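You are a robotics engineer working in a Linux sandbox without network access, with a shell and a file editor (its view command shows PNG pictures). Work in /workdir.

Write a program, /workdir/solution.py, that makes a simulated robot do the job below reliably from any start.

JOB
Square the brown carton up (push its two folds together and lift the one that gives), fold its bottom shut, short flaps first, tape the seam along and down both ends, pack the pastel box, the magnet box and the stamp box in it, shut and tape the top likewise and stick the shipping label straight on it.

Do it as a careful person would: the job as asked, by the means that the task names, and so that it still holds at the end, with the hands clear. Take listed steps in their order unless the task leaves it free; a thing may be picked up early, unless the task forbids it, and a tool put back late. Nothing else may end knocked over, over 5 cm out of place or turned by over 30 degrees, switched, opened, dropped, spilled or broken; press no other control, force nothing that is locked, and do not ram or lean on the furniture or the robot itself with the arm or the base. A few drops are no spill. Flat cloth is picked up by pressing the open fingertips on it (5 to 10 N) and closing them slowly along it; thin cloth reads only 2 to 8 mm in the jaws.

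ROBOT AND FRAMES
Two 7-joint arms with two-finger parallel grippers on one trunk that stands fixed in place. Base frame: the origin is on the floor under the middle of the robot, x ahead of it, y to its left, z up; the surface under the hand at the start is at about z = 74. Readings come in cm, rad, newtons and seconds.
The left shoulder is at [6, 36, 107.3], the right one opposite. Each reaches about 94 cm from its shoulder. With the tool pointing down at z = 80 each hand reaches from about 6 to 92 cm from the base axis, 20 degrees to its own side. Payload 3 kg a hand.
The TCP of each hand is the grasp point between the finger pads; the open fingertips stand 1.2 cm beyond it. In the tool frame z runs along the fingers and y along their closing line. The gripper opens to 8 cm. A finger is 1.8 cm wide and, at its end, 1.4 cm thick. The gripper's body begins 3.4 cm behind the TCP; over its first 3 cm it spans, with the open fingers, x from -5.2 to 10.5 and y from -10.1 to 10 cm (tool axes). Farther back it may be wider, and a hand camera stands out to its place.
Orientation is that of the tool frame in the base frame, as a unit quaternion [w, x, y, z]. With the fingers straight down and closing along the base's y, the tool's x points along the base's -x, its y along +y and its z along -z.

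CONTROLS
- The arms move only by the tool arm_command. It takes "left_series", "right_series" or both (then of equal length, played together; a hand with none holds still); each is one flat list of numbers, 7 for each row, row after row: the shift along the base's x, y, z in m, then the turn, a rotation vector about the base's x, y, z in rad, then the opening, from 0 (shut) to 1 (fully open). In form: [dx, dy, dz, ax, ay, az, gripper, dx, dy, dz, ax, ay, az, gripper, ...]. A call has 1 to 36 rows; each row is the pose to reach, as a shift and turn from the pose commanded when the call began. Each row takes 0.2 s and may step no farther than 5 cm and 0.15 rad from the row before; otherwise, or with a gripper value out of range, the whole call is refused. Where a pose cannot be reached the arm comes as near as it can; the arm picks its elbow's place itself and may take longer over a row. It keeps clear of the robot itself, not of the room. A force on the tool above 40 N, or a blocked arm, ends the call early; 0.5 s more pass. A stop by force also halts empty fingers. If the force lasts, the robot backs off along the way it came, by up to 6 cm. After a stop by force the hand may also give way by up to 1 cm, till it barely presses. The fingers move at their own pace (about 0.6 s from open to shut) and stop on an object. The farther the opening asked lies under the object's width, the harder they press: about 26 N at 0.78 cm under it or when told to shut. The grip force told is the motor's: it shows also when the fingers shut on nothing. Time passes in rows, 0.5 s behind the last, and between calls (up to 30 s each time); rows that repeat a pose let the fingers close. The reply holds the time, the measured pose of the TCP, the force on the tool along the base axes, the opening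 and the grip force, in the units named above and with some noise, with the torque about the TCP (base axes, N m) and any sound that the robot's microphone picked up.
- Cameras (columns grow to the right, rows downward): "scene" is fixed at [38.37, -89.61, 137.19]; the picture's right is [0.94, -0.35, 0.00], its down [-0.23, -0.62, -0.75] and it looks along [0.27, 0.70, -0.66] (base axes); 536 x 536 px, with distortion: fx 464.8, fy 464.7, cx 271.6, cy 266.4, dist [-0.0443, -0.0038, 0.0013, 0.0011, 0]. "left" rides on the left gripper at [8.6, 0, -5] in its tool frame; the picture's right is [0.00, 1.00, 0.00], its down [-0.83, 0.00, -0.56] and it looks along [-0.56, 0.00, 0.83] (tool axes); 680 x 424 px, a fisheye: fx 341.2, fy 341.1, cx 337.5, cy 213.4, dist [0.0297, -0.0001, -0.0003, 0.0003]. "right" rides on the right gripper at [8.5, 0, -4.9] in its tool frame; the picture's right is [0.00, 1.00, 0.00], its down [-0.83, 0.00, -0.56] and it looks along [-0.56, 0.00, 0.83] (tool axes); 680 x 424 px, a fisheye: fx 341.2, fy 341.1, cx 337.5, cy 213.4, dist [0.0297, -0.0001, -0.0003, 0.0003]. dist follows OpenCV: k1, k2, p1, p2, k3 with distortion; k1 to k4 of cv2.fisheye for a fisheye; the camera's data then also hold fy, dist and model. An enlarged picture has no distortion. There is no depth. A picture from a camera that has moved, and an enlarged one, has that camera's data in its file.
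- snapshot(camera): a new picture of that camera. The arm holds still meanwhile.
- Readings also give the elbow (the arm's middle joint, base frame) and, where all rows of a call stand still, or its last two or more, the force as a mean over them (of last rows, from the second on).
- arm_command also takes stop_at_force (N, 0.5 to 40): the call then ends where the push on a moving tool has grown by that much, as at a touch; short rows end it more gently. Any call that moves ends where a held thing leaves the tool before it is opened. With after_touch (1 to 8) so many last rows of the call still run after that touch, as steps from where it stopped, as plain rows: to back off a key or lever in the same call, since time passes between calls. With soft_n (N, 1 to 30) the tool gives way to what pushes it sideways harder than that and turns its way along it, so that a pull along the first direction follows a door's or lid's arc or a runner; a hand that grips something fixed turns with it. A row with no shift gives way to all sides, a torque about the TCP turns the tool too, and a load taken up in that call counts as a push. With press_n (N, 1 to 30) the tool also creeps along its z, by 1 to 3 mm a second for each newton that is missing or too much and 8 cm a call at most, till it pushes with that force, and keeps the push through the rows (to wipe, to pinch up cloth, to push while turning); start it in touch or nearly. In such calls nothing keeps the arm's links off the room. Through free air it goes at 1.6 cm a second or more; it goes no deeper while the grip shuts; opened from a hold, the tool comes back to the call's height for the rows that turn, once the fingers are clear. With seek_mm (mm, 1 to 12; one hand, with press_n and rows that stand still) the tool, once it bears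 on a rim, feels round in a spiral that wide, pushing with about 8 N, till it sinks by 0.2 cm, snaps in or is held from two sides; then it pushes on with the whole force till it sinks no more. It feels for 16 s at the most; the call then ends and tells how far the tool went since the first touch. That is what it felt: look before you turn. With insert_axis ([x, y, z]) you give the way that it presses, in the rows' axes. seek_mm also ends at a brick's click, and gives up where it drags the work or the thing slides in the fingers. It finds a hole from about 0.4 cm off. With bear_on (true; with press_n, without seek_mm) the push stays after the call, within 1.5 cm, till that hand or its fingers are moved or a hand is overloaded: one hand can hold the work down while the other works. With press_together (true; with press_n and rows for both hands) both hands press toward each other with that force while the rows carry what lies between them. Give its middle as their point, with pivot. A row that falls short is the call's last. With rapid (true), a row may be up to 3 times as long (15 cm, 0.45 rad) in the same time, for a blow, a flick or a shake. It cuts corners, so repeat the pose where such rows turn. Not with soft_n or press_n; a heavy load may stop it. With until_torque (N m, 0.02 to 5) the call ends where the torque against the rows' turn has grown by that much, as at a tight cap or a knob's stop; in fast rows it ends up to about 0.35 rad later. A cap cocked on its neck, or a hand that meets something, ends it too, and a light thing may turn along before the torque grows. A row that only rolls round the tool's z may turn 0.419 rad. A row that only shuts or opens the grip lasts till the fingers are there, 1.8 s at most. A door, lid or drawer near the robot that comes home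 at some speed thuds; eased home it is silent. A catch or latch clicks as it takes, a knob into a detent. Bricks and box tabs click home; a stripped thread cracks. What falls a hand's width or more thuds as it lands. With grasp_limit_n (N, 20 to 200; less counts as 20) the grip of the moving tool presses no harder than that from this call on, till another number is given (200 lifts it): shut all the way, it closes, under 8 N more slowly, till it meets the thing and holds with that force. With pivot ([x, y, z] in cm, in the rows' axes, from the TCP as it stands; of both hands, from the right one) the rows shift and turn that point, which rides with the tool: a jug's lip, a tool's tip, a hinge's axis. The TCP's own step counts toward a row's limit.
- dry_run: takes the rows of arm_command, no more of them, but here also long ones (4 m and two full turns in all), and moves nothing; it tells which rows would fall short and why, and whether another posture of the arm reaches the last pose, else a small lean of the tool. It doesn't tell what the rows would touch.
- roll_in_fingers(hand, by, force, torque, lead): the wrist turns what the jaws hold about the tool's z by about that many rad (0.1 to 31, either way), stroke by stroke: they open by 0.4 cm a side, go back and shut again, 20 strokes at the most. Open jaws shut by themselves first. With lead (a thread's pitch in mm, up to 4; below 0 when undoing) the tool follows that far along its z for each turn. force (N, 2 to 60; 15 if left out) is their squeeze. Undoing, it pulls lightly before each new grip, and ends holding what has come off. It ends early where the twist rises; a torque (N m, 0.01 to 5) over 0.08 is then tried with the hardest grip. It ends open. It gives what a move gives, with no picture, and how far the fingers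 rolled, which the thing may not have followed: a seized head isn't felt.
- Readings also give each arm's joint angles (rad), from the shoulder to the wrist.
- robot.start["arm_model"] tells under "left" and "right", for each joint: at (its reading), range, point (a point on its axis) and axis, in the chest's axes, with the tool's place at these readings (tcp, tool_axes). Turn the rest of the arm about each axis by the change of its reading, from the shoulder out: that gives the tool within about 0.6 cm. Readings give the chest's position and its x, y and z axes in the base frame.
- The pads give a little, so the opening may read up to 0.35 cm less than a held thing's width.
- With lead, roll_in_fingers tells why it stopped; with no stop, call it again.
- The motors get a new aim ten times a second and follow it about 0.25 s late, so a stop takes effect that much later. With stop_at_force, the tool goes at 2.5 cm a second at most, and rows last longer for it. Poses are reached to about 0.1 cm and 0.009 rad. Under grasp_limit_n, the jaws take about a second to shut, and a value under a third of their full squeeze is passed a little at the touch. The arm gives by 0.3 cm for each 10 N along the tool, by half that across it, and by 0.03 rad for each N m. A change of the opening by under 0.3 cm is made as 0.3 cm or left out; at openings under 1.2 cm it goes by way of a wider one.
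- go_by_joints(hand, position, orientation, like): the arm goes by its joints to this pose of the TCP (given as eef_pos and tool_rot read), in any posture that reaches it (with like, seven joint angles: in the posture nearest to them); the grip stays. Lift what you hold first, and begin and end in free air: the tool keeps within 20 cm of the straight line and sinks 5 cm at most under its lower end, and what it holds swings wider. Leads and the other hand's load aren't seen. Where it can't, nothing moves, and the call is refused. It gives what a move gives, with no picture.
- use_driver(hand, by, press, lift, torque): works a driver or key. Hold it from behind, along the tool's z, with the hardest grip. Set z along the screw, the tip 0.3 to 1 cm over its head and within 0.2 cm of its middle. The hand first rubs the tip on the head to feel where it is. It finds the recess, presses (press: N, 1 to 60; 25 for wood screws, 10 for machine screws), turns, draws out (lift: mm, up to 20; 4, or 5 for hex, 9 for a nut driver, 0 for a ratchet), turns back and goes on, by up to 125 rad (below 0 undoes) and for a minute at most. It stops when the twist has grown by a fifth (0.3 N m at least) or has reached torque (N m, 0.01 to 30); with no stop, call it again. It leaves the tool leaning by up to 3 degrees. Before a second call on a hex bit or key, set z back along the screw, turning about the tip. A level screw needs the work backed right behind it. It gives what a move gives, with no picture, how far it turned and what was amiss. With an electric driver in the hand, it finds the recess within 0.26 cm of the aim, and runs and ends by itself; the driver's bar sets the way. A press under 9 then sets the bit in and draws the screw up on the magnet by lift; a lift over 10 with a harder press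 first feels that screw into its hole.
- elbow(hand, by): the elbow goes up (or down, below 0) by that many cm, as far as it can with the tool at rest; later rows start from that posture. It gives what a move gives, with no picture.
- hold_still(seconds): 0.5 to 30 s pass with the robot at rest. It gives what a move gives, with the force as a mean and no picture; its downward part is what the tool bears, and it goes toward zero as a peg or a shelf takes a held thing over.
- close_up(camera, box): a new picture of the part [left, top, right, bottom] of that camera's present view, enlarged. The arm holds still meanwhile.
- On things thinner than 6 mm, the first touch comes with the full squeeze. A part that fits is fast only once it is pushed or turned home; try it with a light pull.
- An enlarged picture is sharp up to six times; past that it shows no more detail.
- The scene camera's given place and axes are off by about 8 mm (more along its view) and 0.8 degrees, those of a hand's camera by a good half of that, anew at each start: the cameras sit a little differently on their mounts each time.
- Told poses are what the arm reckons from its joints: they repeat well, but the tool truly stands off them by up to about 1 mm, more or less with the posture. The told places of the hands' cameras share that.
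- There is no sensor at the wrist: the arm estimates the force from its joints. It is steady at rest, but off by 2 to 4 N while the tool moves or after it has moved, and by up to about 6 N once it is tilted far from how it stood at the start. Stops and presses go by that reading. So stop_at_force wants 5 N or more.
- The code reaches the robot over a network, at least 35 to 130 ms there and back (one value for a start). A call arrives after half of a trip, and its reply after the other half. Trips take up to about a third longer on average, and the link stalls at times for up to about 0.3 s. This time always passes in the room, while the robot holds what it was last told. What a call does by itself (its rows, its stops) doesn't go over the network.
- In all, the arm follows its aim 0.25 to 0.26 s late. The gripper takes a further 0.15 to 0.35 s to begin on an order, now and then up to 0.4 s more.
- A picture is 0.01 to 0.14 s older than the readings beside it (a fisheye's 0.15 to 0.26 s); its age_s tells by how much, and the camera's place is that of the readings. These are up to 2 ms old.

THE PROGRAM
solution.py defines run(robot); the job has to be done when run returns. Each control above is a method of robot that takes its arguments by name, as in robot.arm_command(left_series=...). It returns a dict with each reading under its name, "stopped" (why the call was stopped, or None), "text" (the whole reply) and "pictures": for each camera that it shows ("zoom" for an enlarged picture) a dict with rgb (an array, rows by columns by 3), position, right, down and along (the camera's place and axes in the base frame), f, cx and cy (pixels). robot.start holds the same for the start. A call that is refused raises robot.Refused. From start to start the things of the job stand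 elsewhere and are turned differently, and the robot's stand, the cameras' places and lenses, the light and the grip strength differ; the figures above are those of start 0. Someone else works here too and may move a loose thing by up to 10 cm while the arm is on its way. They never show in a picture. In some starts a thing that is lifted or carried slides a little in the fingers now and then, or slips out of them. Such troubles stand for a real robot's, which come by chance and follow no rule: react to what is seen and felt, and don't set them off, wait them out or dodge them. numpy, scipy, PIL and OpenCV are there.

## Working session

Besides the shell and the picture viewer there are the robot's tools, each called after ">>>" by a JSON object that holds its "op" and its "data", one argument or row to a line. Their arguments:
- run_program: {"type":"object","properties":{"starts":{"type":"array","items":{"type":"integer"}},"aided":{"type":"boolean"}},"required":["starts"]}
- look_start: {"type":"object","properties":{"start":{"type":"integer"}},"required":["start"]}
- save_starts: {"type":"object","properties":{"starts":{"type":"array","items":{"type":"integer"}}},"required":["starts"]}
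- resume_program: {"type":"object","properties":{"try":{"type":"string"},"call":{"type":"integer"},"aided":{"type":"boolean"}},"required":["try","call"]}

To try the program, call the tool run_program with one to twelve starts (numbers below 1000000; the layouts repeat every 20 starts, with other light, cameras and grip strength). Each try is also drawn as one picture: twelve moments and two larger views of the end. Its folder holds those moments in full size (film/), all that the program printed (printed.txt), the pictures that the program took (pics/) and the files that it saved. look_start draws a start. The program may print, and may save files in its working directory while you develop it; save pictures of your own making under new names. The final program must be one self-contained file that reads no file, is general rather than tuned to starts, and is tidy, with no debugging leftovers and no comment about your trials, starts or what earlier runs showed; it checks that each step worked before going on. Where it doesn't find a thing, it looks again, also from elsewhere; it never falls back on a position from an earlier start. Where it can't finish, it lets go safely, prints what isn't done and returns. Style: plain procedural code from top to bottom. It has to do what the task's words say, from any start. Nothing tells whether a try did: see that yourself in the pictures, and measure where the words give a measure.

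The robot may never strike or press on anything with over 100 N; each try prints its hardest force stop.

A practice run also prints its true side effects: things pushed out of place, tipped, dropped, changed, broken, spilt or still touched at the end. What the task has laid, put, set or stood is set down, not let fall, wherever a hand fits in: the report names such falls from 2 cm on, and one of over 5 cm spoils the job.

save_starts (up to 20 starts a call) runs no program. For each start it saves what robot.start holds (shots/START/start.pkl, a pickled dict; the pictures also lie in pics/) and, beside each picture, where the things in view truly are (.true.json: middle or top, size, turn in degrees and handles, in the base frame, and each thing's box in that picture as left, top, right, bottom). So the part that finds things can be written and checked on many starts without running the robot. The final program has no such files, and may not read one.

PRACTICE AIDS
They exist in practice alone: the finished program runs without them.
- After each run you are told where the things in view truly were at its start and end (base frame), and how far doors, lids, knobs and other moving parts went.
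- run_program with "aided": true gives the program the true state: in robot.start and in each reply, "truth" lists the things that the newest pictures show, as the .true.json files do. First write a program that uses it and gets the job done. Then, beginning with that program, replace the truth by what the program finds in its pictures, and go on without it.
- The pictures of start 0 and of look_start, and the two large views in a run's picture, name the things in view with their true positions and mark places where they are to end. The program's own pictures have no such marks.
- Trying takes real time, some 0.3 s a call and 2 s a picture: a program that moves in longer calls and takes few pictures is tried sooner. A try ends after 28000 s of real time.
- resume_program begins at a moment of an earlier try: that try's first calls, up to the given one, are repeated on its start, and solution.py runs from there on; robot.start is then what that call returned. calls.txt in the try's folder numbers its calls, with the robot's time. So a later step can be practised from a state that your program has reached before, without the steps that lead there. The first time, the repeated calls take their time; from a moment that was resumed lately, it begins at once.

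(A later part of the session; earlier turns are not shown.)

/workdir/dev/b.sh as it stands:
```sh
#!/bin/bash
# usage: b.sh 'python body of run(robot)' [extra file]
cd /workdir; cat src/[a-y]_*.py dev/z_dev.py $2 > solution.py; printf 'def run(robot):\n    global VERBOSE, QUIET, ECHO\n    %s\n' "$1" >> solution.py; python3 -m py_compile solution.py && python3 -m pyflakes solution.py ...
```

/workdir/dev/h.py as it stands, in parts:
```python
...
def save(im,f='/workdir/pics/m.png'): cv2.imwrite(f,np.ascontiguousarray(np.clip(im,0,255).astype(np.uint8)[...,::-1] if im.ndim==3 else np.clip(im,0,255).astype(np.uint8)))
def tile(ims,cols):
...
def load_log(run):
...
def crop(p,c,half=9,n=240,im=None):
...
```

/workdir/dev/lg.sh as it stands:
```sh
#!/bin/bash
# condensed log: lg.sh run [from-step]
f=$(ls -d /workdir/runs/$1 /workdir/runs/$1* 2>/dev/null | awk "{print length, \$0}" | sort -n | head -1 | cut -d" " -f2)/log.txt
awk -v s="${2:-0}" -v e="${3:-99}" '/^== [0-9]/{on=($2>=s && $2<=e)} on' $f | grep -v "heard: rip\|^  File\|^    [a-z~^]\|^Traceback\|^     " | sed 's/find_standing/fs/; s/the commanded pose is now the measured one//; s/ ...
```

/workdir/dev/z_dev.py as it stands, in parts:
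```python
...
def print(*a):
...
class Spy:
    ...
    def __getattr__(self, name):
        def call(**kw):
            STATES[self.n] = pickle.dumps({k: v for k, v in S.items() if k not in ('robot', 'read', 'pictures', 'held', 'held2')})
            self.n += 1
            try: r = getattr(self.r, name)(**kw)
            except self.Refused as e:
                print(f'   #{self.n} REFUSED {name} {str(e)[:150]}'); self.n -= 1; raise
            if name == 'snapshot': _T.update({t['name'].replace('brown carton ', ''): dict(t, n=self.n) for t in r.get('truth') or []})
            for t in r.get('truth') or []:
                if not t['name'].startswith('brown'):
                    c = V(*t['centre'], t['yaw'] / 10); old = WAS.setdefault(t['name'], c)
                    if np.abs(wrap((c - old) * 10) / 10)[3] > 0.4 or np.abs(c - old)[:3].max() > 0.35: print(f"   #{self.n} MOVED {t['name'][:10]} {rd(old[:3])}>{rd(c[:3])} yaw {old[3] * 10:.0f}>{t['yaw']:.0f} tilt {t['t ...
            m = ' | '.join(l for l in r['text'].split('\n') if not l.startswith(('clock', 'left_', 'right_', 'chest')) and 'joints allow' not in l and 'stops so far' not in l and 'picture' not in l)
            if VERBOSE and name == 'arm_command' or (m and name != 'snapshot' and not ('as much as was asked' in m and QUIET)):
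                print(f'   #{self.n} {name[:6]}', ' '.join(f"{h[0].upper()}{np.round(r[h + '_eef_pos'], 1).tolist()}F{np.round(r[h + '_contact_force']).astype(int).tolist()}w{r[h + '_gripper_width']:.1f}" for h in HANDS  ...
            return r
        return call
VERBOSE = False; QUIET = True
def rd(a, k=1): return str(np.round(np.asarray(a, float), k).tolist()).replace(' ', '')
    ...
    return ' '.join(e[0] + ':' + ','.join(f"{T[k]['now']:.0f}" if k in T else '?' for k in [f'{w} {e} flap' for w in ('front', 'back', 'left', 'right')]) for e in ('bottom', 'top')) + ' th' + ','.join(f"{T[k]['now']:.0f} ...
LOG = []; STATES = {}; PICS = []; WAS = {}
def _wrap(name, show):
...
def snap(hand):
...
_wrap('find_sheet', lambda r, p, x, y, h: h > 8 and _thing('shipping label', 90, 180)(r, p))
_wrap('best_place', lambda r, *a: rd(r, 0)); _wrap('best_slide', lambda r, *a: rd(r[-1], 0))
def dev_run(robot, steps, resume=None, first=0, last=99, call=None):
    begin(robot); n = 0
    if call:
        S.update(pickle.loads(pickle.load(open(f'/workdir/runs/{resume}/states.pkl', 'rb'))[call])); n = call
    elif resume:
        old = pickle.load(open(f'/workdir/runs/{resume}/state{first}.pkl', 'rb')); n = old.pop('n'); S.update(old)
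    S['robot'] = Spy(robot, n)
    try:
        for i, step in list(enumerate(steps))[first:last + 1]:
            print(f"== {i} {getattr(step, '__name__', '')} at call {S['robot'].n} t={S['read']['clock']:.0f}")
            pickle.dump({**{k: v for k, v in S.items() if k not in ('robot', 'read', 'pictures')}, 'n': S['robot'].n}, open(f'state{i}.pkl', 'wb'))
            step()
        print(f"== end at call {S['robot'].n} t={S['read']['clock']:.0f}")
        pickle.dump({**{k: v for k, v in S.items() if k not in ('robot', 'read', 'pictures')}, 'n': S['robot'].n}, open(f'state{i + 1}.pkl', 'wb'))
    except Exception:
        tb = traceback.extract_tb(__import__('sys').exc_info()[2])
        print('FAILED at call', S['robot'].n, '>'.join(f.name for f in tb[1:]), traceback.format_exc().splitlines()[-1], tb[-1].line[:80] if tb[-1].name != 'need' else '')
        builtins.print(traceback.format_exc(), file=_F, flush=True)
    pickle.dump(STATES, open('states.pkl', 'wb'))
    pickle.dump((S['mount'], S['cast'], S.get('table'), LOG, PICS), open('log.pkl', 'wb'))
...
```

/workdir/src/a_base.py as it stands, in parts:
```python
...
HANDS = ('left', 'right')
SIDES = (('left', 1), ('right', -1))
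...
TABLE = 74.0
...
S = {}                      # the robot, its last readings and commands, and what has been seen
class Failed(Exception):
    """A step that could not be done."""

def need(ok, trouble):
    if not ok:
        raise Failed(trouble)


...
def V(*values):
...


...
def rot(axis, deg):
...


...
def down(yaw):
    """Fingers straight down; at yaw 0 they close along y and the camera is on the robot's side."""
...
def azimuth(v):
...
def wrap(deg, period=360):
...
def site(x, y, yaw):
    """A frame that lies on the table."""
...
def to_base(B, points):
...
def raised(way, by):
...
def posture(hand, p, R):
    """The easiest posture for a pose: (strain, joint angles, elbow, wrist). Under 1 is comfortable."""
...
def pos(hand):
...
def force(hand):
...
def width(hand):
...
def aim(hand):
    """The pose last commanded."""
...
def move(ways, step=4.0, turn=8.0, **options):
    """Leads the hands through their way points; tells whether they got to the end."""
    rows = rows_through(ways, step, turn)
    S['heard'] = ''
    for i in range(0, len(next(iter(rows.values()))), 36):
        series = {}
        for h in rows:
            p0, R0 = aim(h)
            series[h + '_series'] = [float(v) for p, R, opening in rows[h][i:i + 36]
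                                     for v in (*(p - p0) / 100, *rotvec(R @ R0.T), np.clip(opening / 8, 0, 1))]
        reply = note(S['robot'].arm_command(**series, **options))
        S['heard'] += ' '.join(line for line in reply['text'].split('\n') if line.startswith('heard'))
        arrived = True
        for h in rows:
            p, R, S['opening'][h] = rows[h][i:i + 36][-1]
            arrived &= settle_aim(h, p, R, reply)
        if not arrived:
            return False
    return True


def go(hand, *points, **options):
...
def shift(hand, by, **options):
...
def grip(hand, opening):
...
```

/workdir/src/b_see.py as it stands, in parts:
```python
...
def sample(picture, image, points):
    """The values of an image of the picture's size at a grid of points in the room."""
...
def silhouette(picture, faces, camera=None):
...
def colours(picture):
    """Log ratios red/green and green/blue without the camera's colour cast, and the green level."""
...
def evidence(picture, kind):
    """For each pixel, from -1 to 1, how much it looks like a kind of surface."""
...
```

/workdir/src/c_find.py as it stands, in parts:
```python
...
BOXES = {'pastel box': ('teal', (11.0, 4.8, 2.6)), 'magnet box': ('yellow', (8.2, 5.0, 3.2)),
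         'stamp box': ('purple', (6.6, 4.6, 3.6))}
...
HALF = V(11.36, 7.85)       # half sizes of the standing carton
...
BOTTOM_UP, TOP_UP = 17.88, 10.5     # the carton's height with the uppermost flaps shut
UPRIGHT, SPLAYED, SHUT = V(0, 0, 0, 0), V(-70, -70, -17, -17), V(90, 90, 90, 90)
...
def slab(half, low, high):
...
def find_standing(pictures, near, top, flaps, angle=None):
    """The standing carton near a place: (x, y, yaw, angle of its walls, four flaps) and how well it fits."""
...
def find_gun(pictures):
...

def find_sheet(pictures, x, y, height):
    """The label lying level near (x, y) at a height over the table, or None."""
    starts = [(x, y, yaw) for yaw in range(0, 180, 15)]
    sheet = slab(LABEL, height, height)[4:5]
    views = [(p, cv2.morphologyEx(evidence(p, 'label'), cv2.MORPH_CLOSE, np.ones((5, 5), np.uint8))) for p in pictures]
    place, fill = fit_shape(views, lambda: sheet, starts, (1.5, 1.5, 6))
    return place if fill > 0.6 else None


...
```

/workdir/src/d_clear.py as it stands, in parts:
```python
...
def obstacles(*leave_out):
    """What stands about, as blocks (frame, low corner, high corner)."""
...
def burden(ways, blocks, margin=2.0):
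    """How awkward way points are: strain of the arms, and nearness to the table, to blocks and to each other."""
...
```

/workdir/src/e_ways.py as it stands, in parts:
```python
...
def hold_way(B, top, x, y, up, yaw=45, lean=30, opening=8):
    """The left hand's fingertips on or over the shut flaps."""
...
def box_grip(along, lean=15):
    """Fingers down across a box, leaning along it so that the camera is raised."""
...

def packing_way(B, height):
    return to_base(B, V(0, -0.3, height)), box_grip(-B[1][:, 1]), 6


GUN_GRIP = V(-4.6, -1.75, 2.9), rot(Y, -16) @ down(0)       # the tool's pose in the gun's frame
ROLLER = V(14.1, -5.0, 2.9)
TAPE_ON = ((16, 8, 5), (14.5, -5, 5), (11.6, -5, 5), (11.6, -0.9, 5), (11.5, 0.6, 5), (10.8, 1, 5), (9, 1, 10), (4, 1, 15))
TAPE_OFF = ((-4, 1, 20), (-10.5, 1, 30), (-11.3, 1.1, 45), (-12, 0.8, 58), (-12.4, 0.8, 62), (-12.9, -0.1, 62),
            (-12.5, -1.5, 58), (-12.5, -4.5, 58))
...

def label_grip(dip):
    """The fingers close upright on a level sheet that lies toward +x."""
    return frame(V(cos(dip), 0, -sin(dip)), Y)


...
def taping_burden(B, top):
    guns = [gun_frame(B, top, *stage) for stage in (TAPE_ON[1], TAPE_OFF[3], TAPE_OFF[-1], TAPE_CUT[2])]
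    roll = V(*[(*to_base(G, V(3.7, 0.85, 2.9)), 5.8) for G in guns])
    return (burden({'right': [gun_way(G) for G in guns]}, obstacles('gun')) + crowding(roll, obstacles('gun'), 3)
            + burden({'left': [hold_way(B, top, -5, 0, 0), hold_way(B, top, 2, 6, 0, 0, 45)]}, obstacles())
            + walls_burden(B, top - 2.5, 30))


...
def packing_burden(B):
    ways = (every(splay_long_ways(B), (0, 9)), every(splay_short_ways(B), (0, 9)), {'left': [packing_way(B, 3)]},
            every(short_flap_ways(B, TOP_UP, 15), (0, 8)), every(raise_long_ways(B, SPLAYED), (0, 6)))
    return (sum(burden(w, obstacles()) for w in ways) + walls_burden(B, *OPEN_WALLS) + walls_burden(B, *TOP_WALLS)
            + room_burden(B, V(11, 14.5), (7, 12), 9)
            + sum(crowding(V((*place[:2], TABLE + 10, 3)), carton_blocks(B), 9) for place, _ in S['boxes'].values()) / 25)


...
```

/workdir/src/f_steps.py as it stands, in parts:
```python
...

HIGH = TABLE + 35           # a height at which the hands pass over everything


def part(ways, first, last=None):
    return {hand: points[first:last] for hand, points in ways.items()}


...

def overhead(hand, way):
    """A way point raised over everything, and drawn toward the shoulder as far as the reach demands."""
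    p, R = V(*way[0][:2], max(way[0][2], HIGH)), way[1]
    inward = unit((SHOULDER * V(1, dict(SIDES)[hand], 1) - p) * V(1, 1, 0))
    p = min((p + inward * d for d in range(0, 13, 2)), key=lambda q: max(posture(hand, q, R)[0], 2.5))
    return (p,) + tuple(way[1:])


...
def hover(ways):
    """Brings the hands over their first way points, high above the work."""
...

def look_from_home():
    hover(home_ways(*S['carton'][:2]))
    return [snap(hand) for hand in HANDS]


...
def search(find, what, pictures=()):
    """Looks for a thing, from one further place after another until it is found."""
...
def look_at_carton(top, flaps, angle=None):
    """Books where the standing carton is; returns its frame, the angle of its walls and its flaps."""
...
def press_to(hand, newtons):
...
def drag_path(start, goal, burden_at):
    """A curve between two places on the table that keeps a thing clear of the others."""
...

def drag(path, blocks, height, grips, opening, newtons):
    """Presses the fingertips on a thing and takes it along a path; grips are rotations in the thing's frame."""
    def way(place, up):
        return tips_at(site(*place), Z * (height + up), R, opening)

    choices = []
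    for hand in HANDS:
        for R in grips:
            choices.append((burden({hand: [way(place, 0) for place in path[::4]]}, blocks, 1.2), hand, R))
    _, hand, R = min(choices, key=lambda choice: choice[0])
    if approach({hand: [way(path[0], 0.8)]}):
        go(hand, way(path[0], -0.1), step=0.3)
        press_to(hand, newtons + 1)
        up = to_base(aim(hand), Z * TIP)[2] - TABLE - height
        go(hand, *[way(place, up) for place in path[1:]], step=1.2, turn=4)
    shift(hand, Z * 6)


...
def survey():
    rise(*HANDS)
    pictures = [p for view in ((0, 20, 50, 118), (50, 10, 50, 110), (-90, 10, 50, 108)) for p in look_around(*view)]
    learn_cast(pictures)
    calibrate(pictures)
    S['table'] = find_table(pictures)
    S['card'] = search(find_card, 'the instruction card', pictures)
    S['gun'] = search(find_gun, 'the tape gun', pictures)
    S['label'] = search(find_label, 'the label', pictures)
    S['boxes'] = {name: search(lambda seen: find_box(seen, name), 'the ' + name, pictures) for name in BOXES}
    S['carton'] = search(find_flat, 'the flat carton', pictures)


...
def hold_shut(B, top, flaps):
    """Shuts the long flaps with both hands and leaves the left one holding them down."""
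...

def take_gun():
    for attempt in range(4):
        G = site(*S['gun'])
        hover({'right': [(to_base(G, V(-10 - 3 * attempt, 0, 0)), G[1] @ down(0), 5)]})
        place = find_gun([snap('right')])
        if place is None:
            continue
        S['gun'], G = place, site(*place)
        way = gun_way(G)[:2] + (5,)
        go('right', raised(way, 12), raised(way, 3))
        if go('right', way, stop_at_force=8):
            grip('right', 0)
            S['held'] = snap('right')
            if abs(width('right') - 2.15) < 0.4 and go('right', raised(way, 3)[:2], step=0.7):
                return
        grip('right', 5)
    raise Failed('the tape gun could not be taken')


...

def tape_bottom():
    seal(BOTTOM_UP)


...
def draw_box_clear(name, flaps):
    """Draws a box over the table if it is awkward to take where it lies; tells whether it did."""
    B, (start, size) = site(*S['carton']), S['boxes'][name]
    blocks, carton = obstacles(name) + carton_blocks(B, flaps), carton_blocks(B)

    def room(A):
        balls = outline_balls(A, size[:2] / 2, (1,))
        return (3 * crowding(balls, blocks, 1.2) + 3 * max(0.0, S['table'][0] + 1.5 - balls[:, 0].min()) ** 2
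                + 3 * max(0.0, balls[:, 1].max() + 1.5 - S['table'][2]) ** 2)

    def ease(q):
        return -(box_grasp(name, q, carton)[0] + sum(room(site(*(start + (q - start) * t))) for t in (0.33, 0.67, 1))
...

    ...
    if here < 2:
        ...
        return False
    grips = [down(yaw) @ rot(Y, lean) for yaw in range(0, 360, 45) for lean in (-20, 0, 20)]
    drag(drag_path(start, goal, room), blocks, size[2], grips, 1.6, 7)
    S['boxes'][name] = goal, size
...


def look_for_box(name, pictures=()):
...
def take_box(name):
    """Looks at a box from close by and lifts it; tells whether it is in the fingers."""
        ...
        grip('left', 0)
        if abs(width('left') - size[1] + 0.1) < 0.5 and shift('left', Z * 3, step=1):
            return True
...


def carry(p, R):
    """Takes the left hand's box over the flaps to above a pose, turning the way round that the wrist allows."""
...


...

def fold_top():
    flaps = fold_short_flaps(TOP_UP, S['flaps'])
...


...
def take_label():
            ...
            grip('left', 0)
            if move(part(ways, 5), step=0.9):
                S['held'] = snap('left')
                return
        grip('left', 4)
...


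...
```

View /workdir/pics/m.png

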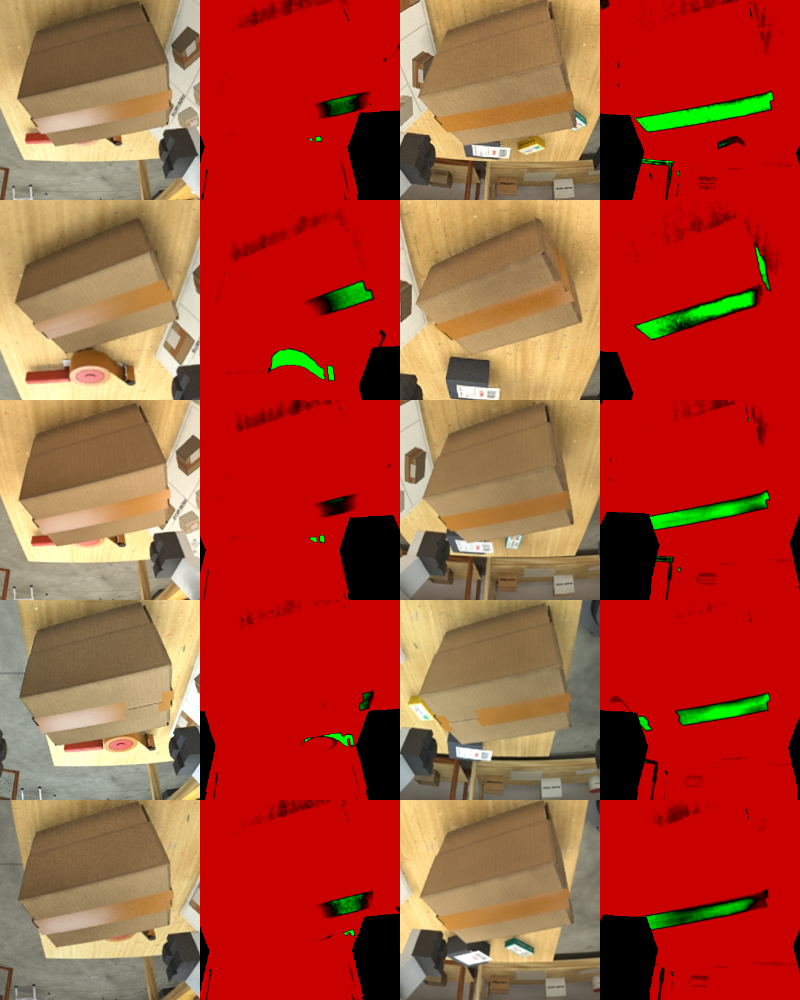

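```bash
cd /workdir; dev/lg.sh 065_start8 5 5 | cut -c1-150; echo; dev/lg.sh 065_start16 5 5 | cut -c1-150 | sed -n 2,16p; cat > dev/w3.py <<'EOF'
exec(open('dev/h.py').read())
L=load_log('065_start8')
fs=[l for l in L if l[0]=='find_standing' and len(l[1])==2 and min(l[2][2])==90]
ims=[]
for l in fs[:2]:
    B=site(*l[4][0][:3])
    for p in l[1]: ims.append(crop(p,to_base(B,V(5,0,17)),10,300))
save(tile(ims,4))
EOF
python3 dev/w3.py
```

```text
== 5 tape_bottom at call 147 t=241
  #167 find_gun: red ta [63.1,-60.3,10.1]
   #173 MOVED red tape g [62.9,-60.6,76.9]>[62.9,-60.4,79.8] yaw 10>10 tilt 0
   #174 MOVED red tape g [62.9,-60.4,79.8]>[62.9,-60.4,101] yaw 10>10 tilt 0
   #175 MOVED red tape g [62.9,-60.4,101]>[76.1,-35.6,113.3] yaw 10>-16 tilt 72
   #175 arm_co R[73,-36.1,116.9]F[-3,-4,-10]w2.2 right hand OOR: row 15 (row 15: the arm is stretched; short by 0.9 cm and 0.035 rad)
   #178 MOVED red tape g [76.1,-35.6,113.3]>[74.8,-18.4,101.6] yaw -16>17 tilt 90
   #179 MOVED red tape g [74.8,-18.4,101.6]>[62.3,-22.3,108] yaw 17>17 tilt 90
   #180 arm_co L[57.4,-16.7,94.1]F[-2,1,-1]w8 heard: snap, rip
   #186 MOVED red tape g [62.3,-22.3,108]>[53.4,-25.1,108] yaw 17>18 tilt 90
   #187 MOVED red tape g [53.4,-25.1,108]>[44.8,-27.9,107.8] yaw 18>17 tilt 90
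   #188 MOVED red tape g [44.8,-27.9,107.8]>[40.4,-29.2,106.5] yaw 17>18 tilt 90
   #189 MOVED red tape g [40.4,-29.2,106.5]>[37,-30.3,104.4] yaw 18>18 tilt 90
   #190 MOVED red tape g [37,-30.3,104.4]>[35.9,-30.7,103.8] yaw 18>17 tilt 90
   #191 MOVED red tape g [35.9,-30.7,103.8]>[35.4,-30.8,102.9] yaw 17>17 tilt 90
   #192 MOVED red tape g [35.4,-30.8,102.9]>[36.5,-30.5,102.2] yaw 17>18 tilt 90
   #193 MOVED red tape g [36.5,-30.5,102.2]>[36.5,-30.5,99.2] yaw 18>18 tilt 90
   #194 MOVED red tape g [36.5,-30.5,99.2]>[35.8,-30.7,99.2] yaw 18>18 tilt 90
   #195 MOVED red tape g [35.8,-30.7,99.2]>[43.6,-28.2,102.6] yaw 18>17 tilt 90
   #196 MOVED red tape g [43.6,-28.2,102.6]>[39.5,-29.5,119] yaw 17>17 tilt 90
   #196 arm_co R[36.5,-30.5,122.5]F[-2,-4,-11]w2.2 heard: snap
   #198 MOVED red tape g [39.5,-29.5,119]>[63,-60.4,78.9] yaw 17>10 tilt 0
   #199 MOVED red tape g [63,-60.4,78.9]>[63,-60.4,76.9] yaw 10>10 tilt 0
  #210 fs: [57.5,-23.8,16.8][90,85,110,75,84] fill 0.94 err [0.1,0.1,-0.8] b:90,90,94,96 t:-0,1,?,-0 th87,

  #188 find_gun: red ta [47.9,-55.4,10.1]
   #194 MOVED red tape g [47.9,-55.6,76.9]>[47.8,-55.4,79.8] yaw 10>10 tilt 0
   #195 MOVED red tape g [47.8,-55.4,79.8]>[47.8,-55.4,100.9] yaw 10>10 tilt 0
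   #196 MOVED red tape g [47.8,-55.4,100.9]>[72.6,-18,114.4] yaw 10>22 tilt 90
   #199 MOVED red tape g [72.6,-18,114.4]>[71.1,-18.5,101.4] yaw 22>20 tilt 90
   #200 MOVED red tape g [71.1,-18.5,101.4]>[58.7,-22.6,108] yaw 20>19 tilt 90
   #206 MOVED red tape g [58.7,-22.6,108]>[49.9,-25.5,108] yaw 19>19 tilt 90
   #207 MOVED red tape g [49.9,-25.5,108]>[41.3,-28.4,107.7] yaw 19>19 tilt 90
   #208 MOVED red tape g [41.3,-28.4,107.7]>[37,-29.9,106.5] yaw 19>19 tilt 90
   #209 MOVED red tape g [37,-29.9,106.5]>[33.5,-31,104.2] yaw 19>19 tilt 90
   #210 MOVED red tape g [33.5,-31,104.2]>[32.4,-31.4,103.6] yaw 19>19 tilt 90
   #211 MOVED red tape g [32.4,-31.4,103.6]>[32,-31.5,102.8] yaw 19>19 tilt 90
   #212 MOVED red tape g [32,-31.5,102.8]>[32.9,-31.2,102.5] yaw 19>18 tilt 89
   #213 MOVED red tape g [32.9,-31.2,102.5]>[33.1,-31.2,99.1] yaw 18>18 tilt 90
   #214 MOVED red tape g [33.1,-31.2,99.1]>[32.3,-31.5,99] yaw 18>18 tilt 90
```

View /workdir/pics/m.png

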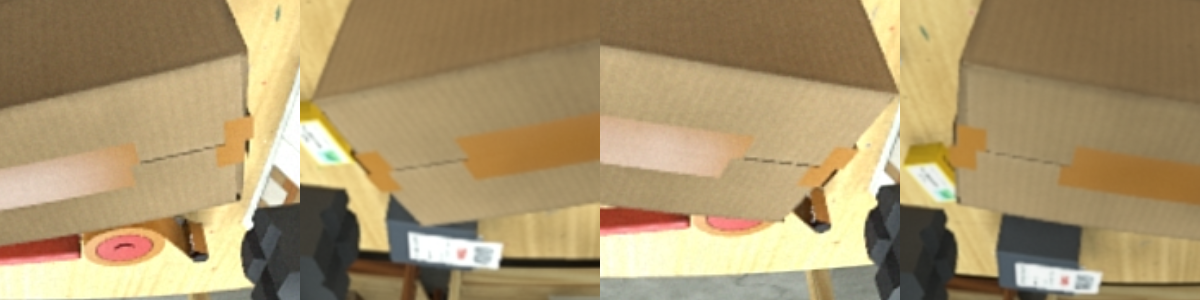

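```bash
cd /workdir; for r in 065_start8 065_start16 061_start3 061_start1 061_start12 061_start2; do echo $r; grep "heard\|stopped\|OOR" runs/$r/log.txt | awk '{n=substr($1,2)+0} n>160 && n<222' | cut -c1-110 | sed 's/arm_co //' | head -8; done; grep -n "fs\|find_standing" runs/065_start8/log.txt | sed -n 5,7p; sed -n 172,182p runs/065_start8/calls.txt;  sed -n 194,202p runs/065_start16/calls.txt
```

```text
065_start8
   #175 R[73.0,-36.1,116.9]F[-3,-4,-10]w2.2 right hand OOR: row 15 (row 15: the arm is stretched; short
   #179 R[59.6,-23.1,111.8]F[-2,-5,-8]w2.2 heard: rip, rip
   #180 L[57.4,-16.7,94.1]F[-2,1,-1]w8.0 heard: snap, rip
   #186 R[50.5,-26.0,111.7]F[-3,-4,-8]w2.2 heard: rip
   #187 R[41.3,-29.0,110.8]F[-2,-4,-5]w2.2 heard: rip, rip
   #192 R[32.0,-31.9,103.1]F[-6,-3,-8]w2.2 heard: rip
   #193 R[32.1,-31.9,100.1]F[-6,-5,-8]w2.2 heard: rip
   #196 R[36.5,-30.5,122.5]F[-2,-4,-11]w2.2 heard: snap
065_start16
   #200 R[56.0,-23.5,111.9]F[3,0,2]w2.2 heard: rip, rip, rip, rip
   #206 R[46.9,-26.6,111.7]F[2,-1,2]w2.2 heard: rip, rip, rip
   #207 R[37.6,-29.6,110.8]F[1,-1,1]w2.2 heard: rip, rip
   #212 R[28.4,-32.7,103.3]F[-12,-5,9]w2.2 heard: rip
   #216 R[32.9,-31.2,122.5]F[0,-2,-6]w2.2 heard: snap
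061_start3
   #183 R[58.9,-22.7,111.9]F[1,0,1]w2.2 heard: rip, rip, rip, rip
   #189 R[49.8,-25.8,111.7]F[1,0,2]w2.2 heard: rip, rip, rip
   #190 R[40.6,-28.9,110.8]F[1,-1,-3]w2.2 heard: rip, rip
   #195 R[31.4,-32.0,103.2]F[-9,-4,3]w2.2 heard: rip
   #199 R[35.9,-30.6,122.4]F[0,-1,-8]w2.2 heard: snap
061_start1
   #179 R[60.0,-21.7,112.0]F[-1,0,4]w2.2 heard: rip, rip, rip, rip
   #185 R[50.9,-24.8,111.8]F[0,2,2]w2.2 heard: rip, rip, rip
   #186 R[41.7,-27.9,110.8]F[-2,2,2]w2.2 heard: rip, rip
   #191 R[32.3,-31.0,103.3]F[-14,-2,8]w2.2 heard: rip
   #195 R[37.0,-29.4,122.4]F[-2,1,-5]w2.2 heard: snap
061_start12
   #198 R[54.5,-23.1,111.9]F[-1,1,4]w2.2 heard: rip, rip, rip
   #204 R[45.4,-26.2,111.7]F[-1,0,3]w2.2 heard: rip, rip, rip
   #205 R[36.3,-29.5,110.8]F[-1,0,2]w2.2 heard: rip, rip
   #210 R[27.0,-32.9,103.4]F[-16,-4,9]w2.2 heard: rip
   #214 R[31.6,-31.3,122.4]F[-2,0,-4]w2.2 heard: snap
061_start2
   #179 R[63.3,-21.7,111.9]F[2,2,4]w2.2 heard: rip, rip, rip, rip
   #185 R[54.3,-24.7,111.6]F[2,2,4]w2.2 heard: rip, rip, rip
   #186 R[45.0,-27.9,110.8]F[1,2,3]w2.2 heard: rip, rip
   #191 R[35.8,-31.0,103.3]F[-11,-2,8]w2.2 heard: rip
   #195 R[40.4,-29.4,122.5]F[0,1,-4]w2.2 heard: snap
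25:  #147 find_standing: [57.5,-23.8,17.6][90.0,2.0,1.0,90.0,90.0] fill 0.96 err [0.2,0.1,-0.4] b:1,1,94,97 t:0,1,?,-0 th88,
54:  #210 find_standing: [57.5,-23.8,16.8][90.0,85.0,110.0,75.0,84.0] fill 0.94 err [0.1,0.1,-0.8] b:90,90,94,96 t:-0,1,?,-0 th87,
57:  #224 find_standing: [57.5,-27.3,-16.5][90.0,100.0,80.0,81.0,90.0] fill 0.97 err [0.1,0.2,-2.6] b:90,90,94,96 t:-0,1,?,? th87,
172 279.5 s snapshot
173 281.2 s arm_command
174 283.7 s arm_command
175 287.6 s arm_command
176 288.6 s hold_still
177 288.7 s snapshot
178 291.2 s arm_command
179 297.4 s arm_command
180 300.4 s arm_command
181 301.6 s arm_command
182 302.4 s arm_command
194 322.9 s arm_command
195 325.3 s arm_command
196 330.8 s arm_command
197 331.9 s hold_still
198 332.0 s snapshot
199 333.9 s arm_command
200 340.1 s arm_command
201 343.2 s arm_command
202 344.4 s arm_command
```

```bash
cd /workdir; cat > dev/w4.py <<'EOF'
exec(open('dev/h.py').read())
np.set_printoptions(linewidth=200,suppress=True,precision=2)
def inside(pictures,B,name):
    mouth=to_base(B,slab(HALF-0.5,TOP_UP-0.5,TOP_UP-0.5)[4:5])
    return [round(float((silhouette(p,mouth)*(evidence(p,BOXES[name][0])>0.3)).sum()*(np.linalg.norm(p['position']-to_base(B,Z*5))/p['f'])**2),1) for p in pictures]
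for run in ('065_start16','061_start3','065_start8','061_start1'):
    L=load_log(run); k=0
    for l in L:
        if l[0]=='find_standing' and len(l[1])==2 and l[2][1]==TOP_UP and max(l[4][0][4:6])<-40 and max(l[4][0][6:])<20 and k<4:
            k+=1; B=site(*l[4][0][:3]); print(run,l[1][0]['n'],[inside(l[1],B,n) for n in BOXES])
    fs=[l for l in L if l[0]=='find_standing' and len(l[1])==2 and min(l[2][2])==90]
    for l in [fs[0]]+([fs[2]] if len(fs)>2 else []):
        B=site(*l[4][0][:3]); top=l[2][1]
        x,y=np.meshgrid(np.arange(-10,10.1,2),np.arange(-6.5,6.6,0.5),indexing='ij')
        for p in l[1]:
            rg,gb,lev=colours(p); pts=to_base(B,np.stack([x,y,np.full_like(x,top)],-1))
            for nm,im in (('rg',rg),('gb',gb)):
                v=sample(p,im,pts); d=np.median(v[:,np.abs(y[0])<1.3],1)-np.median(v[:,np.abs(y[0])>3.9],1)
                print('  ',p['hand'][0],nm,d)
EOF
python3 dev/w4.py
```

```text
065_start16 334 [[0.0, 0.0], [0.0, 0.0], [0.0, 0.0]]
065_start16 360 [[11.7, 14.1], [0.4, 0.9], [0.4, 0.6]]
065_start16 385 [[5.0, 8.1], [9.7, 13.6], [0.0, 0.2]]
065_start16 410 [[4.7, 7.7], [6.2, 13.2], [22.8, 23.9]]
   l rg [-0.04 -0.07 -0.07 -0.05 -0.04  0.03  0.11  0.16  0.18  0.16  0.14]
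   l gb [-0.19 -0.23 -0.23 -0.22 -0.19 -0.12  0.07  0.26  0.32  0.31  0.21]
   r rg [0.21 0.22 0.23 0.21 0.21 0.21 0.2  0.21 0.21 0.2  0.2 ]
   r gb [0.48 0.47 0.49 0.48 0.44 0.43 0.44 0.47 0.48 0.48 0.51]
   l rg [ 0.   -0.01  0.    0.02  0.05  0.08  0.13  0.16  0.18  0.18  0.19]
   l gb [-0.13 -0.15 -0.15 -0.11 -0.06  0.03  0.13  0.24  0.33  0.37  0.4 ]
   r rg [0.16 0.2  0.22 0.21 0.21 0.21 0.2  0.19 0.19 0.19 0.2 ]
   r gb [0.21 0.44 0.47 0.5  0.5  0.42 0.38 0.37 0.38 0.42 0.46]
061_start3 318 [[0.0, 0.0], [0.0, 0.0], [0.0, 0.0]]
061_start3 376 [[10.3, 12.7], [0.4, 0.6], [0.4, 0.5]]
061_start3 402 [[5.8, 7.5], [12.6, 16.5], [0.0, 0.0]]
061_start3 427 [[5.7, 7.0], [8.5, 15.9], [22.4, 21.5]]
   l rg [-0.02 -0.04 -0.03 -0.02  0.    0.05  0.11  0.15  0.16  0.15  0.11]
   l gb [-0.19 -0.21 -0.21 -0.2  -0.17 -0.07  0.08  0.23  0.29  0.23  0.1 ]
   r rg [0.2  0.2  0.2  0.21 0.2  0.2  0.2  0.2  0.19 0.19 0.2 ]
   r gb [0.39 0.37 0.4  0.43 0.4  0.41 0.41 0.42 0.42 0.45 0.45]
   l rg [0.05 0.04 0.05 0.07 0.1  0.13 0.15 0.17 0.18 0.17 0.17]
   l gb [-0.07 -0.07 -0.05 -0.01  0.06  0.13  0.23  0.33  0.35  0.35  0.33]
   r rg [0.18 0.17 0.18 0.18 0.18 0.18 0.17 0.18 0.18 0.18 0.19]
   r gb [0.29 0.26 0.34 0.34 0.33 0.33 0.31 0.35 0.37 0.42 0.47]
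065_start8 313 [[0.0, 0.0], [0.0, 0.0], [0.0, 0.0]]
065_start8 337 [[14.9, 13.7], [0.5, 0.6], [0.4, 0.6]]
065_start8 363 [[15.0, 14.0], [0.4, 0.6], [0.4, 0.6]]
065_start8 455 [[15.0, 14.0], [0.5, 0.7], [0.4, 0.6]]
   l rg [ 0.02 -0.02 -0.04 -0.04 -0.03  0.01  0.07  0.06 -0.01  0.    0.17]
   l gb [-0.14 -0.2  -0.22 -0.22 -0.2  -0.16 -0.04  0.06 -0.   -0.01  0.33]
   r rg [0.21 0.2  0.2  0.21 0.21 0.2  0.2  0.06 0.   0.   0.2 ]
   r gb [ 0.4   0.39  0.43  0.43  0.44  0.41  0.39  0.08 -0.   -0.01  0.48]
061_start1 314 [[0.0, 0.0], [0.0, 0.0], [0.0, 0.0]]
061_start1 357 [[12.6, 11.4], [0.4, 0.6], [0.3, 0.5]]
061_start1 383 [[8.1, 5.1], [12.3, 11.9], [0.0, 0.3]]
061_start1 408 [[7.8, 4.8], [10.0, 11.9], [23.4, 21.3]]
   l rg [-0.02 -0.05 -0.06 -0.06 -0.03  0.01  0.09  0.14  0.17  0.17  0.16]
   l gb [-0.19 -0.21 -0.21 -0.21 -0.2  -0.14  0.03  0.23  0.33  0.37  0.28]
   r rg [0.17 0.19 0.2  0.2  0.2  0.2  0.19 0.18 0.18 0.18 0.19]
   r gb [0.22 0.34 0.37 0.37 0.36 0.34 0.31 0.32 0.34 0.38 0.4 ]
   l rg [0.04 0.02 0.02 0.03 0.05 0.07 0.11 0.15 0.18 0.19 0.19]
   l gb [-0.05 -0.1  -0.1  -0.09 -0.07  0.01  0.1   0.23  0.35  0.41  0.43]
   r rg [0.07 0.08 0.13 0.16 0.15 0.13 0.11 0.12 0.13 0.16 0.17]
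   r gb [0.01 0.02 0.15 0.24 0.18 0.15 0.11 0.11 0.17 0.25 0.34]
```

```bash
cd /workdir; python3 - <<'EOF'
p='src/a_base.py'; s=open(p).read()
s=s.replace('''def need(ok, trouble):''','''class Slipped(Failed):
    """A tool has left the fingers."""


def need(ok, trouble):''')
s=s.replace("""    S['heard'] = ''
""","").replace("""        S['heard'] += ' '.join(line for line in reply['text'].split('\\n') if line.startswith('heard'))
""","")
open(p,'w').write(s)

p='src/c_find.py'; s=open(p).read()
s=s.replace('''def find_sheet(''','''def shows_inside(pictures, B, name):
    """Whether a box's colour shows through the mouth of the open carton."""
    mouth = to_base(B, slab(HALF - 0.5, TOP_UP - 0.5, TOP_UP - 0.5)[4:5])
    return sum((silhouette(p, mouth) * (evidence(p, BOXES[name][0]) > 0.3)).sum()
               * (np.linalg.norm(p['position'] - to_base(B, Z * 5)) / p['f']) ** 2 for p in pictures) > 4


def seam_covered(pictures, B, top):
    """Whether the seam differs in colour or gloss from the flaps beside it all along."""
    x, y = np.meshgrid(np.arange(-9.5, 9.6, 1.9), np.arange(-6.5, 6.6, 0.5), indexing='ij')
    points, aside = to_base(B, np.stack([x, y, np.full_like(x, top)], -1)), np.abs(y[0])
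    contrast = 0
    for p in pictures:
        rg, gb, level = colours(p)
        for values in (sample(p, image, points) for image in (rg, gb, np.log(level) / 2)):
            contrast = contrast + np.abs(np.median(values[:, aside < 1.3], 1) - np.median(values[:, aside > 3.9], 1))
    return contrast.min() > 0.13


def find_sheet(''')
open(p,'w').write(s)

p='src/e_ways.py'; s=open(p).read()
old=s[s.index("TAPE_ON = "):s.index("def label_grip")]
new='''# The roller's way: along the carton, over its top, and the gun's swing.
TAPE_NEAR = ((5, 8, 5), (16, 8, 5), (14.5, -5, 5))
TAPE_UP = ((11.6, -5, 5), (11.6, -0.9, 5), (11.5, 0.6, 5))
TAPE_ALONG = ((10.7, 1, 5), (9, 1, 10), (4, 1, 15), (-4, 1, 20), (-10.5, 1, 30))
TAPE_DOWN = ((-11.3, 1.1, 45), (-12, 0.8, 58), (-12.4, 0.8, 62), (-12.9, -0.1, 62), (-12.5, -1.5, 58), (-12.5, -4.5, 58))
TAPE_CUT = ((-13.3, -4.5, 58), (-13.8, -4.5, 22), (-18, -3.9, 22), (-18, 12, 22))


def gun_frame(B, top, x, up, swing, push=0.0):
    """The gun with its roller over the seam, pointing down but for a swing toward +x, and pushed on by so much."""
    R = rot(Y, -swing) @ np.column_stack([-Z, X, -Y])
    return to_base(B, V(x, 0, top + up) - R @ (ROLLER - X * push)), B[1] @ R


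def gun_way(G, opening=0):
    return to_base(G, GUN_GRIP[0]), G[1] @ GUN_GRIP[1], opening


'''
s=s.replace(old,new)
s=s.replace("for stage in (TAPE_ON[1], TAPE_OFF[3], TAPE_OFF[-1], TAPE_CUT[2])]","for stage in (*TAPE_NEAR[1:], TAPE_DOWN[1], TAPE_DOWN[-1], TAPE_CUT[2])]")
s=s.replace('''def packing_way(B, height):
    return to_base(B, V(0, -0.3, height)), box_grip(-B[1][:, 1]), 6''','''def packing_way(B, x):
    """The lowest that the hand can go in the carton; off its middle the gripper's body stays over the rim."""
    return to_base(B, V(x, -0.3, 7.9 if x else 3.6)), box_grip(-B[1][:, 1]), 6''')
s=s.replace("packing_way(B, 3)","packing_way(B, 0)")
open(p,'w').write(s)

p='src/f_steps.py'; s=open(p).read()
s=s.replace('''def overhead(hand, way):
    """A way point raised over everything, and drawn toward the shoulder as far as the reach demands."""
    p, R = V(*way[0][:2], max(way[0][2], HIGH)), way[1]''','''def overhead(hand, way, height=HIGH):
    """A way point raised to a height, and drawn toward the shoulder as far as the reach demands."""
    p, R = V(*way[0][:2], max(way[0][2], height)), way[1]''')
s=s.replace('''def look_from_home():''','''def carry(hand, p, R):
    """Takes what a hand holds over the work to above a pose, turning it the way round that the wrist allows."""
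    start, held = aim(hand)
    q = posture(hand, *overhead(hand, (p, R), CARRYING))[1]
    roll = 0 if q is None else dict(SIDES)[hand] * np.degrees(q[6] - S['read'][hand + '_joint angles'][6])
    turn = roll + wrap(azimuth(R[:, 1]) - azimuth(held[:, 1]) - roll)
    steps = np.linspace(0, 1, 1 + int(max(abs(turn) / 20, np.linalg.norm((p - start)[:2]) / 6)))
    path = [(start + (p - start) * t * V(1, 1, 0), rot(Z, turn * t) @ held) for t in steps] + [(p, R)]
    return go(hand, overhead(hand, path[0], TABLE + 13), *[overhead(hand, way, CARRYING) for way in path], step=3, turn=7)


def look_from_home():''')
s=s.replace('''HIGH = TABLE + 35           # a height at which the hands pass over everything
''','''HIGH = TABLE + 35           # a height at which the hands pass over everything
CARRYING = TABLE + 25       # and one at which a box or the tape gun does
''')
s=s.replace("def drag(path, blocks, height, grips, opening, newtons):","def drag(path, blocks, height, grips, opening, newtons, hands=HANDS):")
s=s.replace("""    for hand in HANDS:
        for R in grips:""","""    for hand in hands:
        for R in grips:""")
s=s.replace("""    S['gun'] = search(find_gun, 'the tape gun', pictures)
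""","""    S['gun'] = S['gun rest'] = search(find_gun, 'the tape gun', pictures)
""")
old=s[s.index("def take_gun():"):s.index("def tape_bottom():")]
new='''def check_gun():
    if width('right') < 1.5:
        raise Slipped('the tape gun slipped out of the fingers')


def take_gun(top):
    """Takes the tape gun by its handle and lifts it over its resting place; first draws it clear if need be."""
    rest = gun_way(site(*S['gun rest']))
    blocks = obstacles('gun') + [(site(*S['carton']), (*-HALF, 0), (*HALF, top + 3))]
    for attempt in range(6):
        G = site(*S['gun'])
        hover({'right': [(to_base(G, V(-10 - 3 * (attempt % 3), 0, 0)), G[1] @ down(0), 5)]})
        place = find_gun([snap('right')])
        if place is None:
            continue
        S['gun'], G = place, site(*place)
        way, back = gun_way(G, 5), V(*(S['gun rest'] - place)[:2], 0)
        if np.linalg.norm(back) > 4 and burden({'right': [way]}, blocks, 1.5) > 1.5:
            back *= min(1, 12 / np.linalg.norm(back))
            hub = V(*to_base(G, HUB)[:2], place[2])
            drag([hub + back * t for t in np.linspace(0, 1, 9)], blocks, HUB[2], ALL_ROUND, 3.5, 9, ['right'])
            S['gun'] = place + back
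            continue
        go('right', raised(way, 12), raised(way, 3))
        if go('right', way, stop_at_force=8):
            grip('right', 0)
            if abs(width('right') - 2.15) < 0.4:
                shift('right', Z * 3, step=0.7)
                carry('right', *rest[:2])
                return check_gun()
        grip('right', 5)
    raise Failed('the tape gun could not be taken')


def return_gun():
    way = gun_way(site(*S['gun rest']))
    go('right', raised(way, 22), raised(way, 2), step=3, turn=6)
    check_gun()
    go('right', raised(way, -0.6), step=0.5, stop_at_force=6)
    grip('right', 5)
    shift('right', Z * 10)
    S['gun'] = S['gun rest']


def run_tape(B, top):
    """Tapes up the far end wall, along the seam and down the near end wall, and cuts the tape off."""
    def along(*stages, step=0.8, turn=3.5):
        go('right', *[gun_way(gun_frame(B, top, *stage, push)) for stage in stages], step=step, turn=turn)
        check_gun()

    push = 0.0
    first = gun_way(gun_frame(B, top, *TAPE_NEAR[0]))
    go('right', (first[0] - B[1][:, 1] * 12, first[1]), step=2.5, turn=6)
    for stage in TAPE_NEAR[1:]:
        along(stage, step=2.5, turn=6)
    weight = force('right')[2]
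    along(*TAPE_UP)
    for stage in TAPE_ALONG:
        for _ in range(4):
            along(stage)
            missing = 12 - (force('right')[2] - weight)
            if abs(missing) < 4:
                break
            push = np.clip(push + np.clip(missing * 0.025, -0.3, 0.3), -1, 1)
        if stage == TAPE_ALONG[2]:
            go('left', hold_way(B, top, -5, 0, 4), hold_way(B, top, 2, 6, 5, 0, 45), hold_way(B, top, 2, 6, 0.7, 0, 45), step=2)
            go('left', hold_way(B, top, 2, 6, -0.4, 0, 45), step=0.5)
            press_to('left', 25)
    for stage in TAPE_DOWN + TAPE_CUT[:2]:
        along(stage)
    along(*TAPE_CUT[2:], step=2, turn=7)
    shift('left', B[1] @ V(0, 8, 14))


def seal(top):
    """Shuts the long flaps and tapes them, anew if the tape gun slips or the tape leaves a gap."""
    taped = False
    for _ in range(5):
        B, slipped = site(*S['carton']), False
        try:
            if not taped:
                hold_shut(B, top, S['flaps'])
            take_gun(top)
            if not taped:
                run_tape(B, top)
            return_gun()
        except Slipped:
            slipped = True
            grip('right', 5)
            S['gun'] = search(find_gun, 'the tape gun')
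        B, _, S['flaps'] = look_at_carton(top, SHUT)
        taped = np.mean(S['flaps'][:2]) > 66 and seam_covered(S['pictures'], B, top)
        if taped and not slipped:
            return
    raise Failed('the seam could not be taped')


'''
s=s.replace(old,new)
s=s.replace("""    grips = [down(yaw) @ rot(Y, lean) for yaw in range(0, 360, 45) for lean in (-20, 0, 20)]
    drag(drag_path(start, goal, room), blocks, size[2], grips, 1.6, 7)""","""    drag(drag_path(start, goal, room), blocks, size[2], ALL_ROUND, 1.6, 7)""")
s=s.replace('''

def part(ways''','''ALL_ROUND = [down(yaw) @ rot(Y, lean) for yaw in range(0, 360, 45) for lean in (-20, 0, 20)]


def part(ways''',1).replace("does\n\nALL_ROUND","does\nALL_ROUND")
s=s.replace("if abs(width('left') - size[1] + 0.1) < 0.5 and","if np.abs(width('left') - size[1:] + 0.1).min() < 0.5 and")
old=s[s.index("def carry(p, R):"):s.index("def fold_top():")]
new='''def lower_box(p, R):
    """Lowers the left hand's box toward a pose till it rests."""
    go('left', (V(*p[:2], TABLE + 15.5), R), step=2.5)
    for _ in range(2):
        if width('left') > 2 and go('left', (p, R), step=1, stop_at_force=8):
            return


def put_box(name):
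    """Sets the held box down in the carton, in its middle if there is room, or else where it was."""
    size, source = S['boxes'][name][1], raised(aim('left'), -3.2)
    highest = TABLE + 10.1 + width('left') - size[1] + 0.3
    place = find_standing([snap('right')], S['carton'], TOP_UP, S['flaps'])[0][:3]
    if np.hypot(*(place - S['carton'])[:2]) > 0.8 or abs(place[2] - S['carton'][2]) > 3:
        S['carton'] = place
    for p, R in [packing_way(site(*S['carton']), x)[:2] for x in (0, 6, -6)] + [source]:
        if width('left') > 2 and carry('left', p, R):
            lower_box(p, R)
            if pos('left')[2] < highest:
                break
    need(width('left') < 2 or pos('left')[2] < highest, 'the %s could not be carried' % name)
    grip('left', width('left') + 1.2)
    go('left', (V(*aim('left')[0][:2], CARRYING),), step=2.5)


def pack():
    for name in BOXES:
        for _ in range(8):
            if not draw_box_clear(name, S['flaps']) and take_box(name):
                put_box(name)
                B, _, S['flaps'] = look_at_carton(TOP_UP, S['flaps'])
                if shows_inside(S['pictures'], B, name):
                    break
            look_for_box(name)
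        else:
            raise Failed('the %s could not be packed' % name)
        del S['boxes'][name]
        S['caution'] = 1.7


'''
s=s.replace(old,new)
s=s.replace("""            if move(part(ways, 5), step=0.9):
                S['held'] = snap('left')
                return""","""            if move(part(ways, 5), step=0.9):
                return""")
open(p,'w').write(s)
p='src/e_ways.py'; s=open(p).read()
s=s.replace("ROLLER = V(14.1, -5.0, 2.9)\n","ROLLER, HUB = V(14.1, -5.0, 2.9), V(3.65, 0.85, 5.45)\n")
open(p,'w').write(s)

p='dev/z_dev.py'; s=open(p).read()
s=s.replace("""                    c = V(*t['centre'], t['yaw'] / 10); old = WAS.setdefault(t['name'], c)
""","""                    c = V(*t['centre'], t['yaw'] / 10); old = WAS.setdefault(t['name'], c)
                    hs = [h for h in HANDS if S['opening'][h] == 0 and np.linalg.norm(V(*r[h + '_eef_pos']) - c[:3]) < 7 and (r[h + '_gripper_width'] > 1.5 or 'shipp' in t['name'])]
                    if hs:
                        h = hs[0]; loc = (c[:3] - V(*r[h + '_eef_pos'])) @ Rotation.from_quat(np.roll(r[h + '_tool_rot'], -1)).as_matrix(); was = HELD.setdefault(t['name'], loc); WAS[t['name']] = c
                        if np.abs(loc - was).max() > (0.3 if 'shipp' not in t['name'] else 9): print(f"   #{self.n} SLID {t['name'][:10]} {rd(was)}>{rd(loc)} yaw {t['yaw']} tilt {t['tilt']}"); HELD[t['name']] = loc
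                        continue
                    HELD.pop(t['name'], None)
""")
s=s.replace("WAS = {}","WAS = {}; HELD = {}")
s=s.replace("_wrap('best_place'","_wrap('seam_covered', lambda r, *a: str(r)); _wrap('shows_inside', lambda r, *a: str(r))\n_wrap('best_place'")
s=s.replace("    S['robot'] = Spy(robot, n)\n","    S['robot'] = Spy(robot, n)\n    if n: S.setdefault('gun rest', S['gun']); S.setdefault('caution', 1.7)\n")
open(p,'w').write(s)
EOF
sed -n 1,12p src/f_steps.py; grep "==" runs/065_start8/log.txt runs/065_start7/log.txt| cut -c1-70;  dev/b.sh 'VERBOSE=True; ECHO=False; dev_run(robot,STEPS,"065_start8",5,5)'
```

```text
# ---------------------------------------------------------------- steps that recur

HIGH = TABLE + 35           # a height at which the hands pass over everything
CARRYING = TABLE + 25       # and one at which a box or the tape gun does
ALL_ROUND = [down(yaw) @ rot(Y, lean) for yaw in range(0, 360, 45) for lean in (-20, 0, 20)]


def part(ways, first, last=None):
    return {hand: points[first:last] for hand, points in ways.items()}

runs/065_start8/log.txt:== 0 survey at call 0 t=0
runs/065_start8/log.txt:== 1 open_carton at call 24 t=28
runs/065_start8/log.txt:== 2 stand_up at call 60 t=97
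runs/065_start8/log.txt:== 3 square_up at call 70 t=119
runs/065_start8/log.txt:== 4 fold_bottom at call 112 t=180
runs/065_start8/log.txt:== 5 tape_bottom at call 147 t=241
runs/065_start8/log.txt:== 6 turn_over at call 210 t=350
runs/065_start8/log.txt:== 7 open_top at call 248 t=421
runs/065_start8/log.txt:== 8 pack at call 315 t=542
runs/065_start7/log.txt:== 0 survey at call 0 t=0
runs/065_start7/log.txt:== 1 open_carton at call 23 t=26
runs/065_start7/log.txt:== 2 stand_up at call 58 t=92
runs/065_start7/log.txt:== 3 square_up at call 68 t=114
runs/065_start7/log.txt:== 4 fold_bottom at call 111 t=176
runs/065_start7/log.txt:== 5 tape_bottom at call 146 t=236
```

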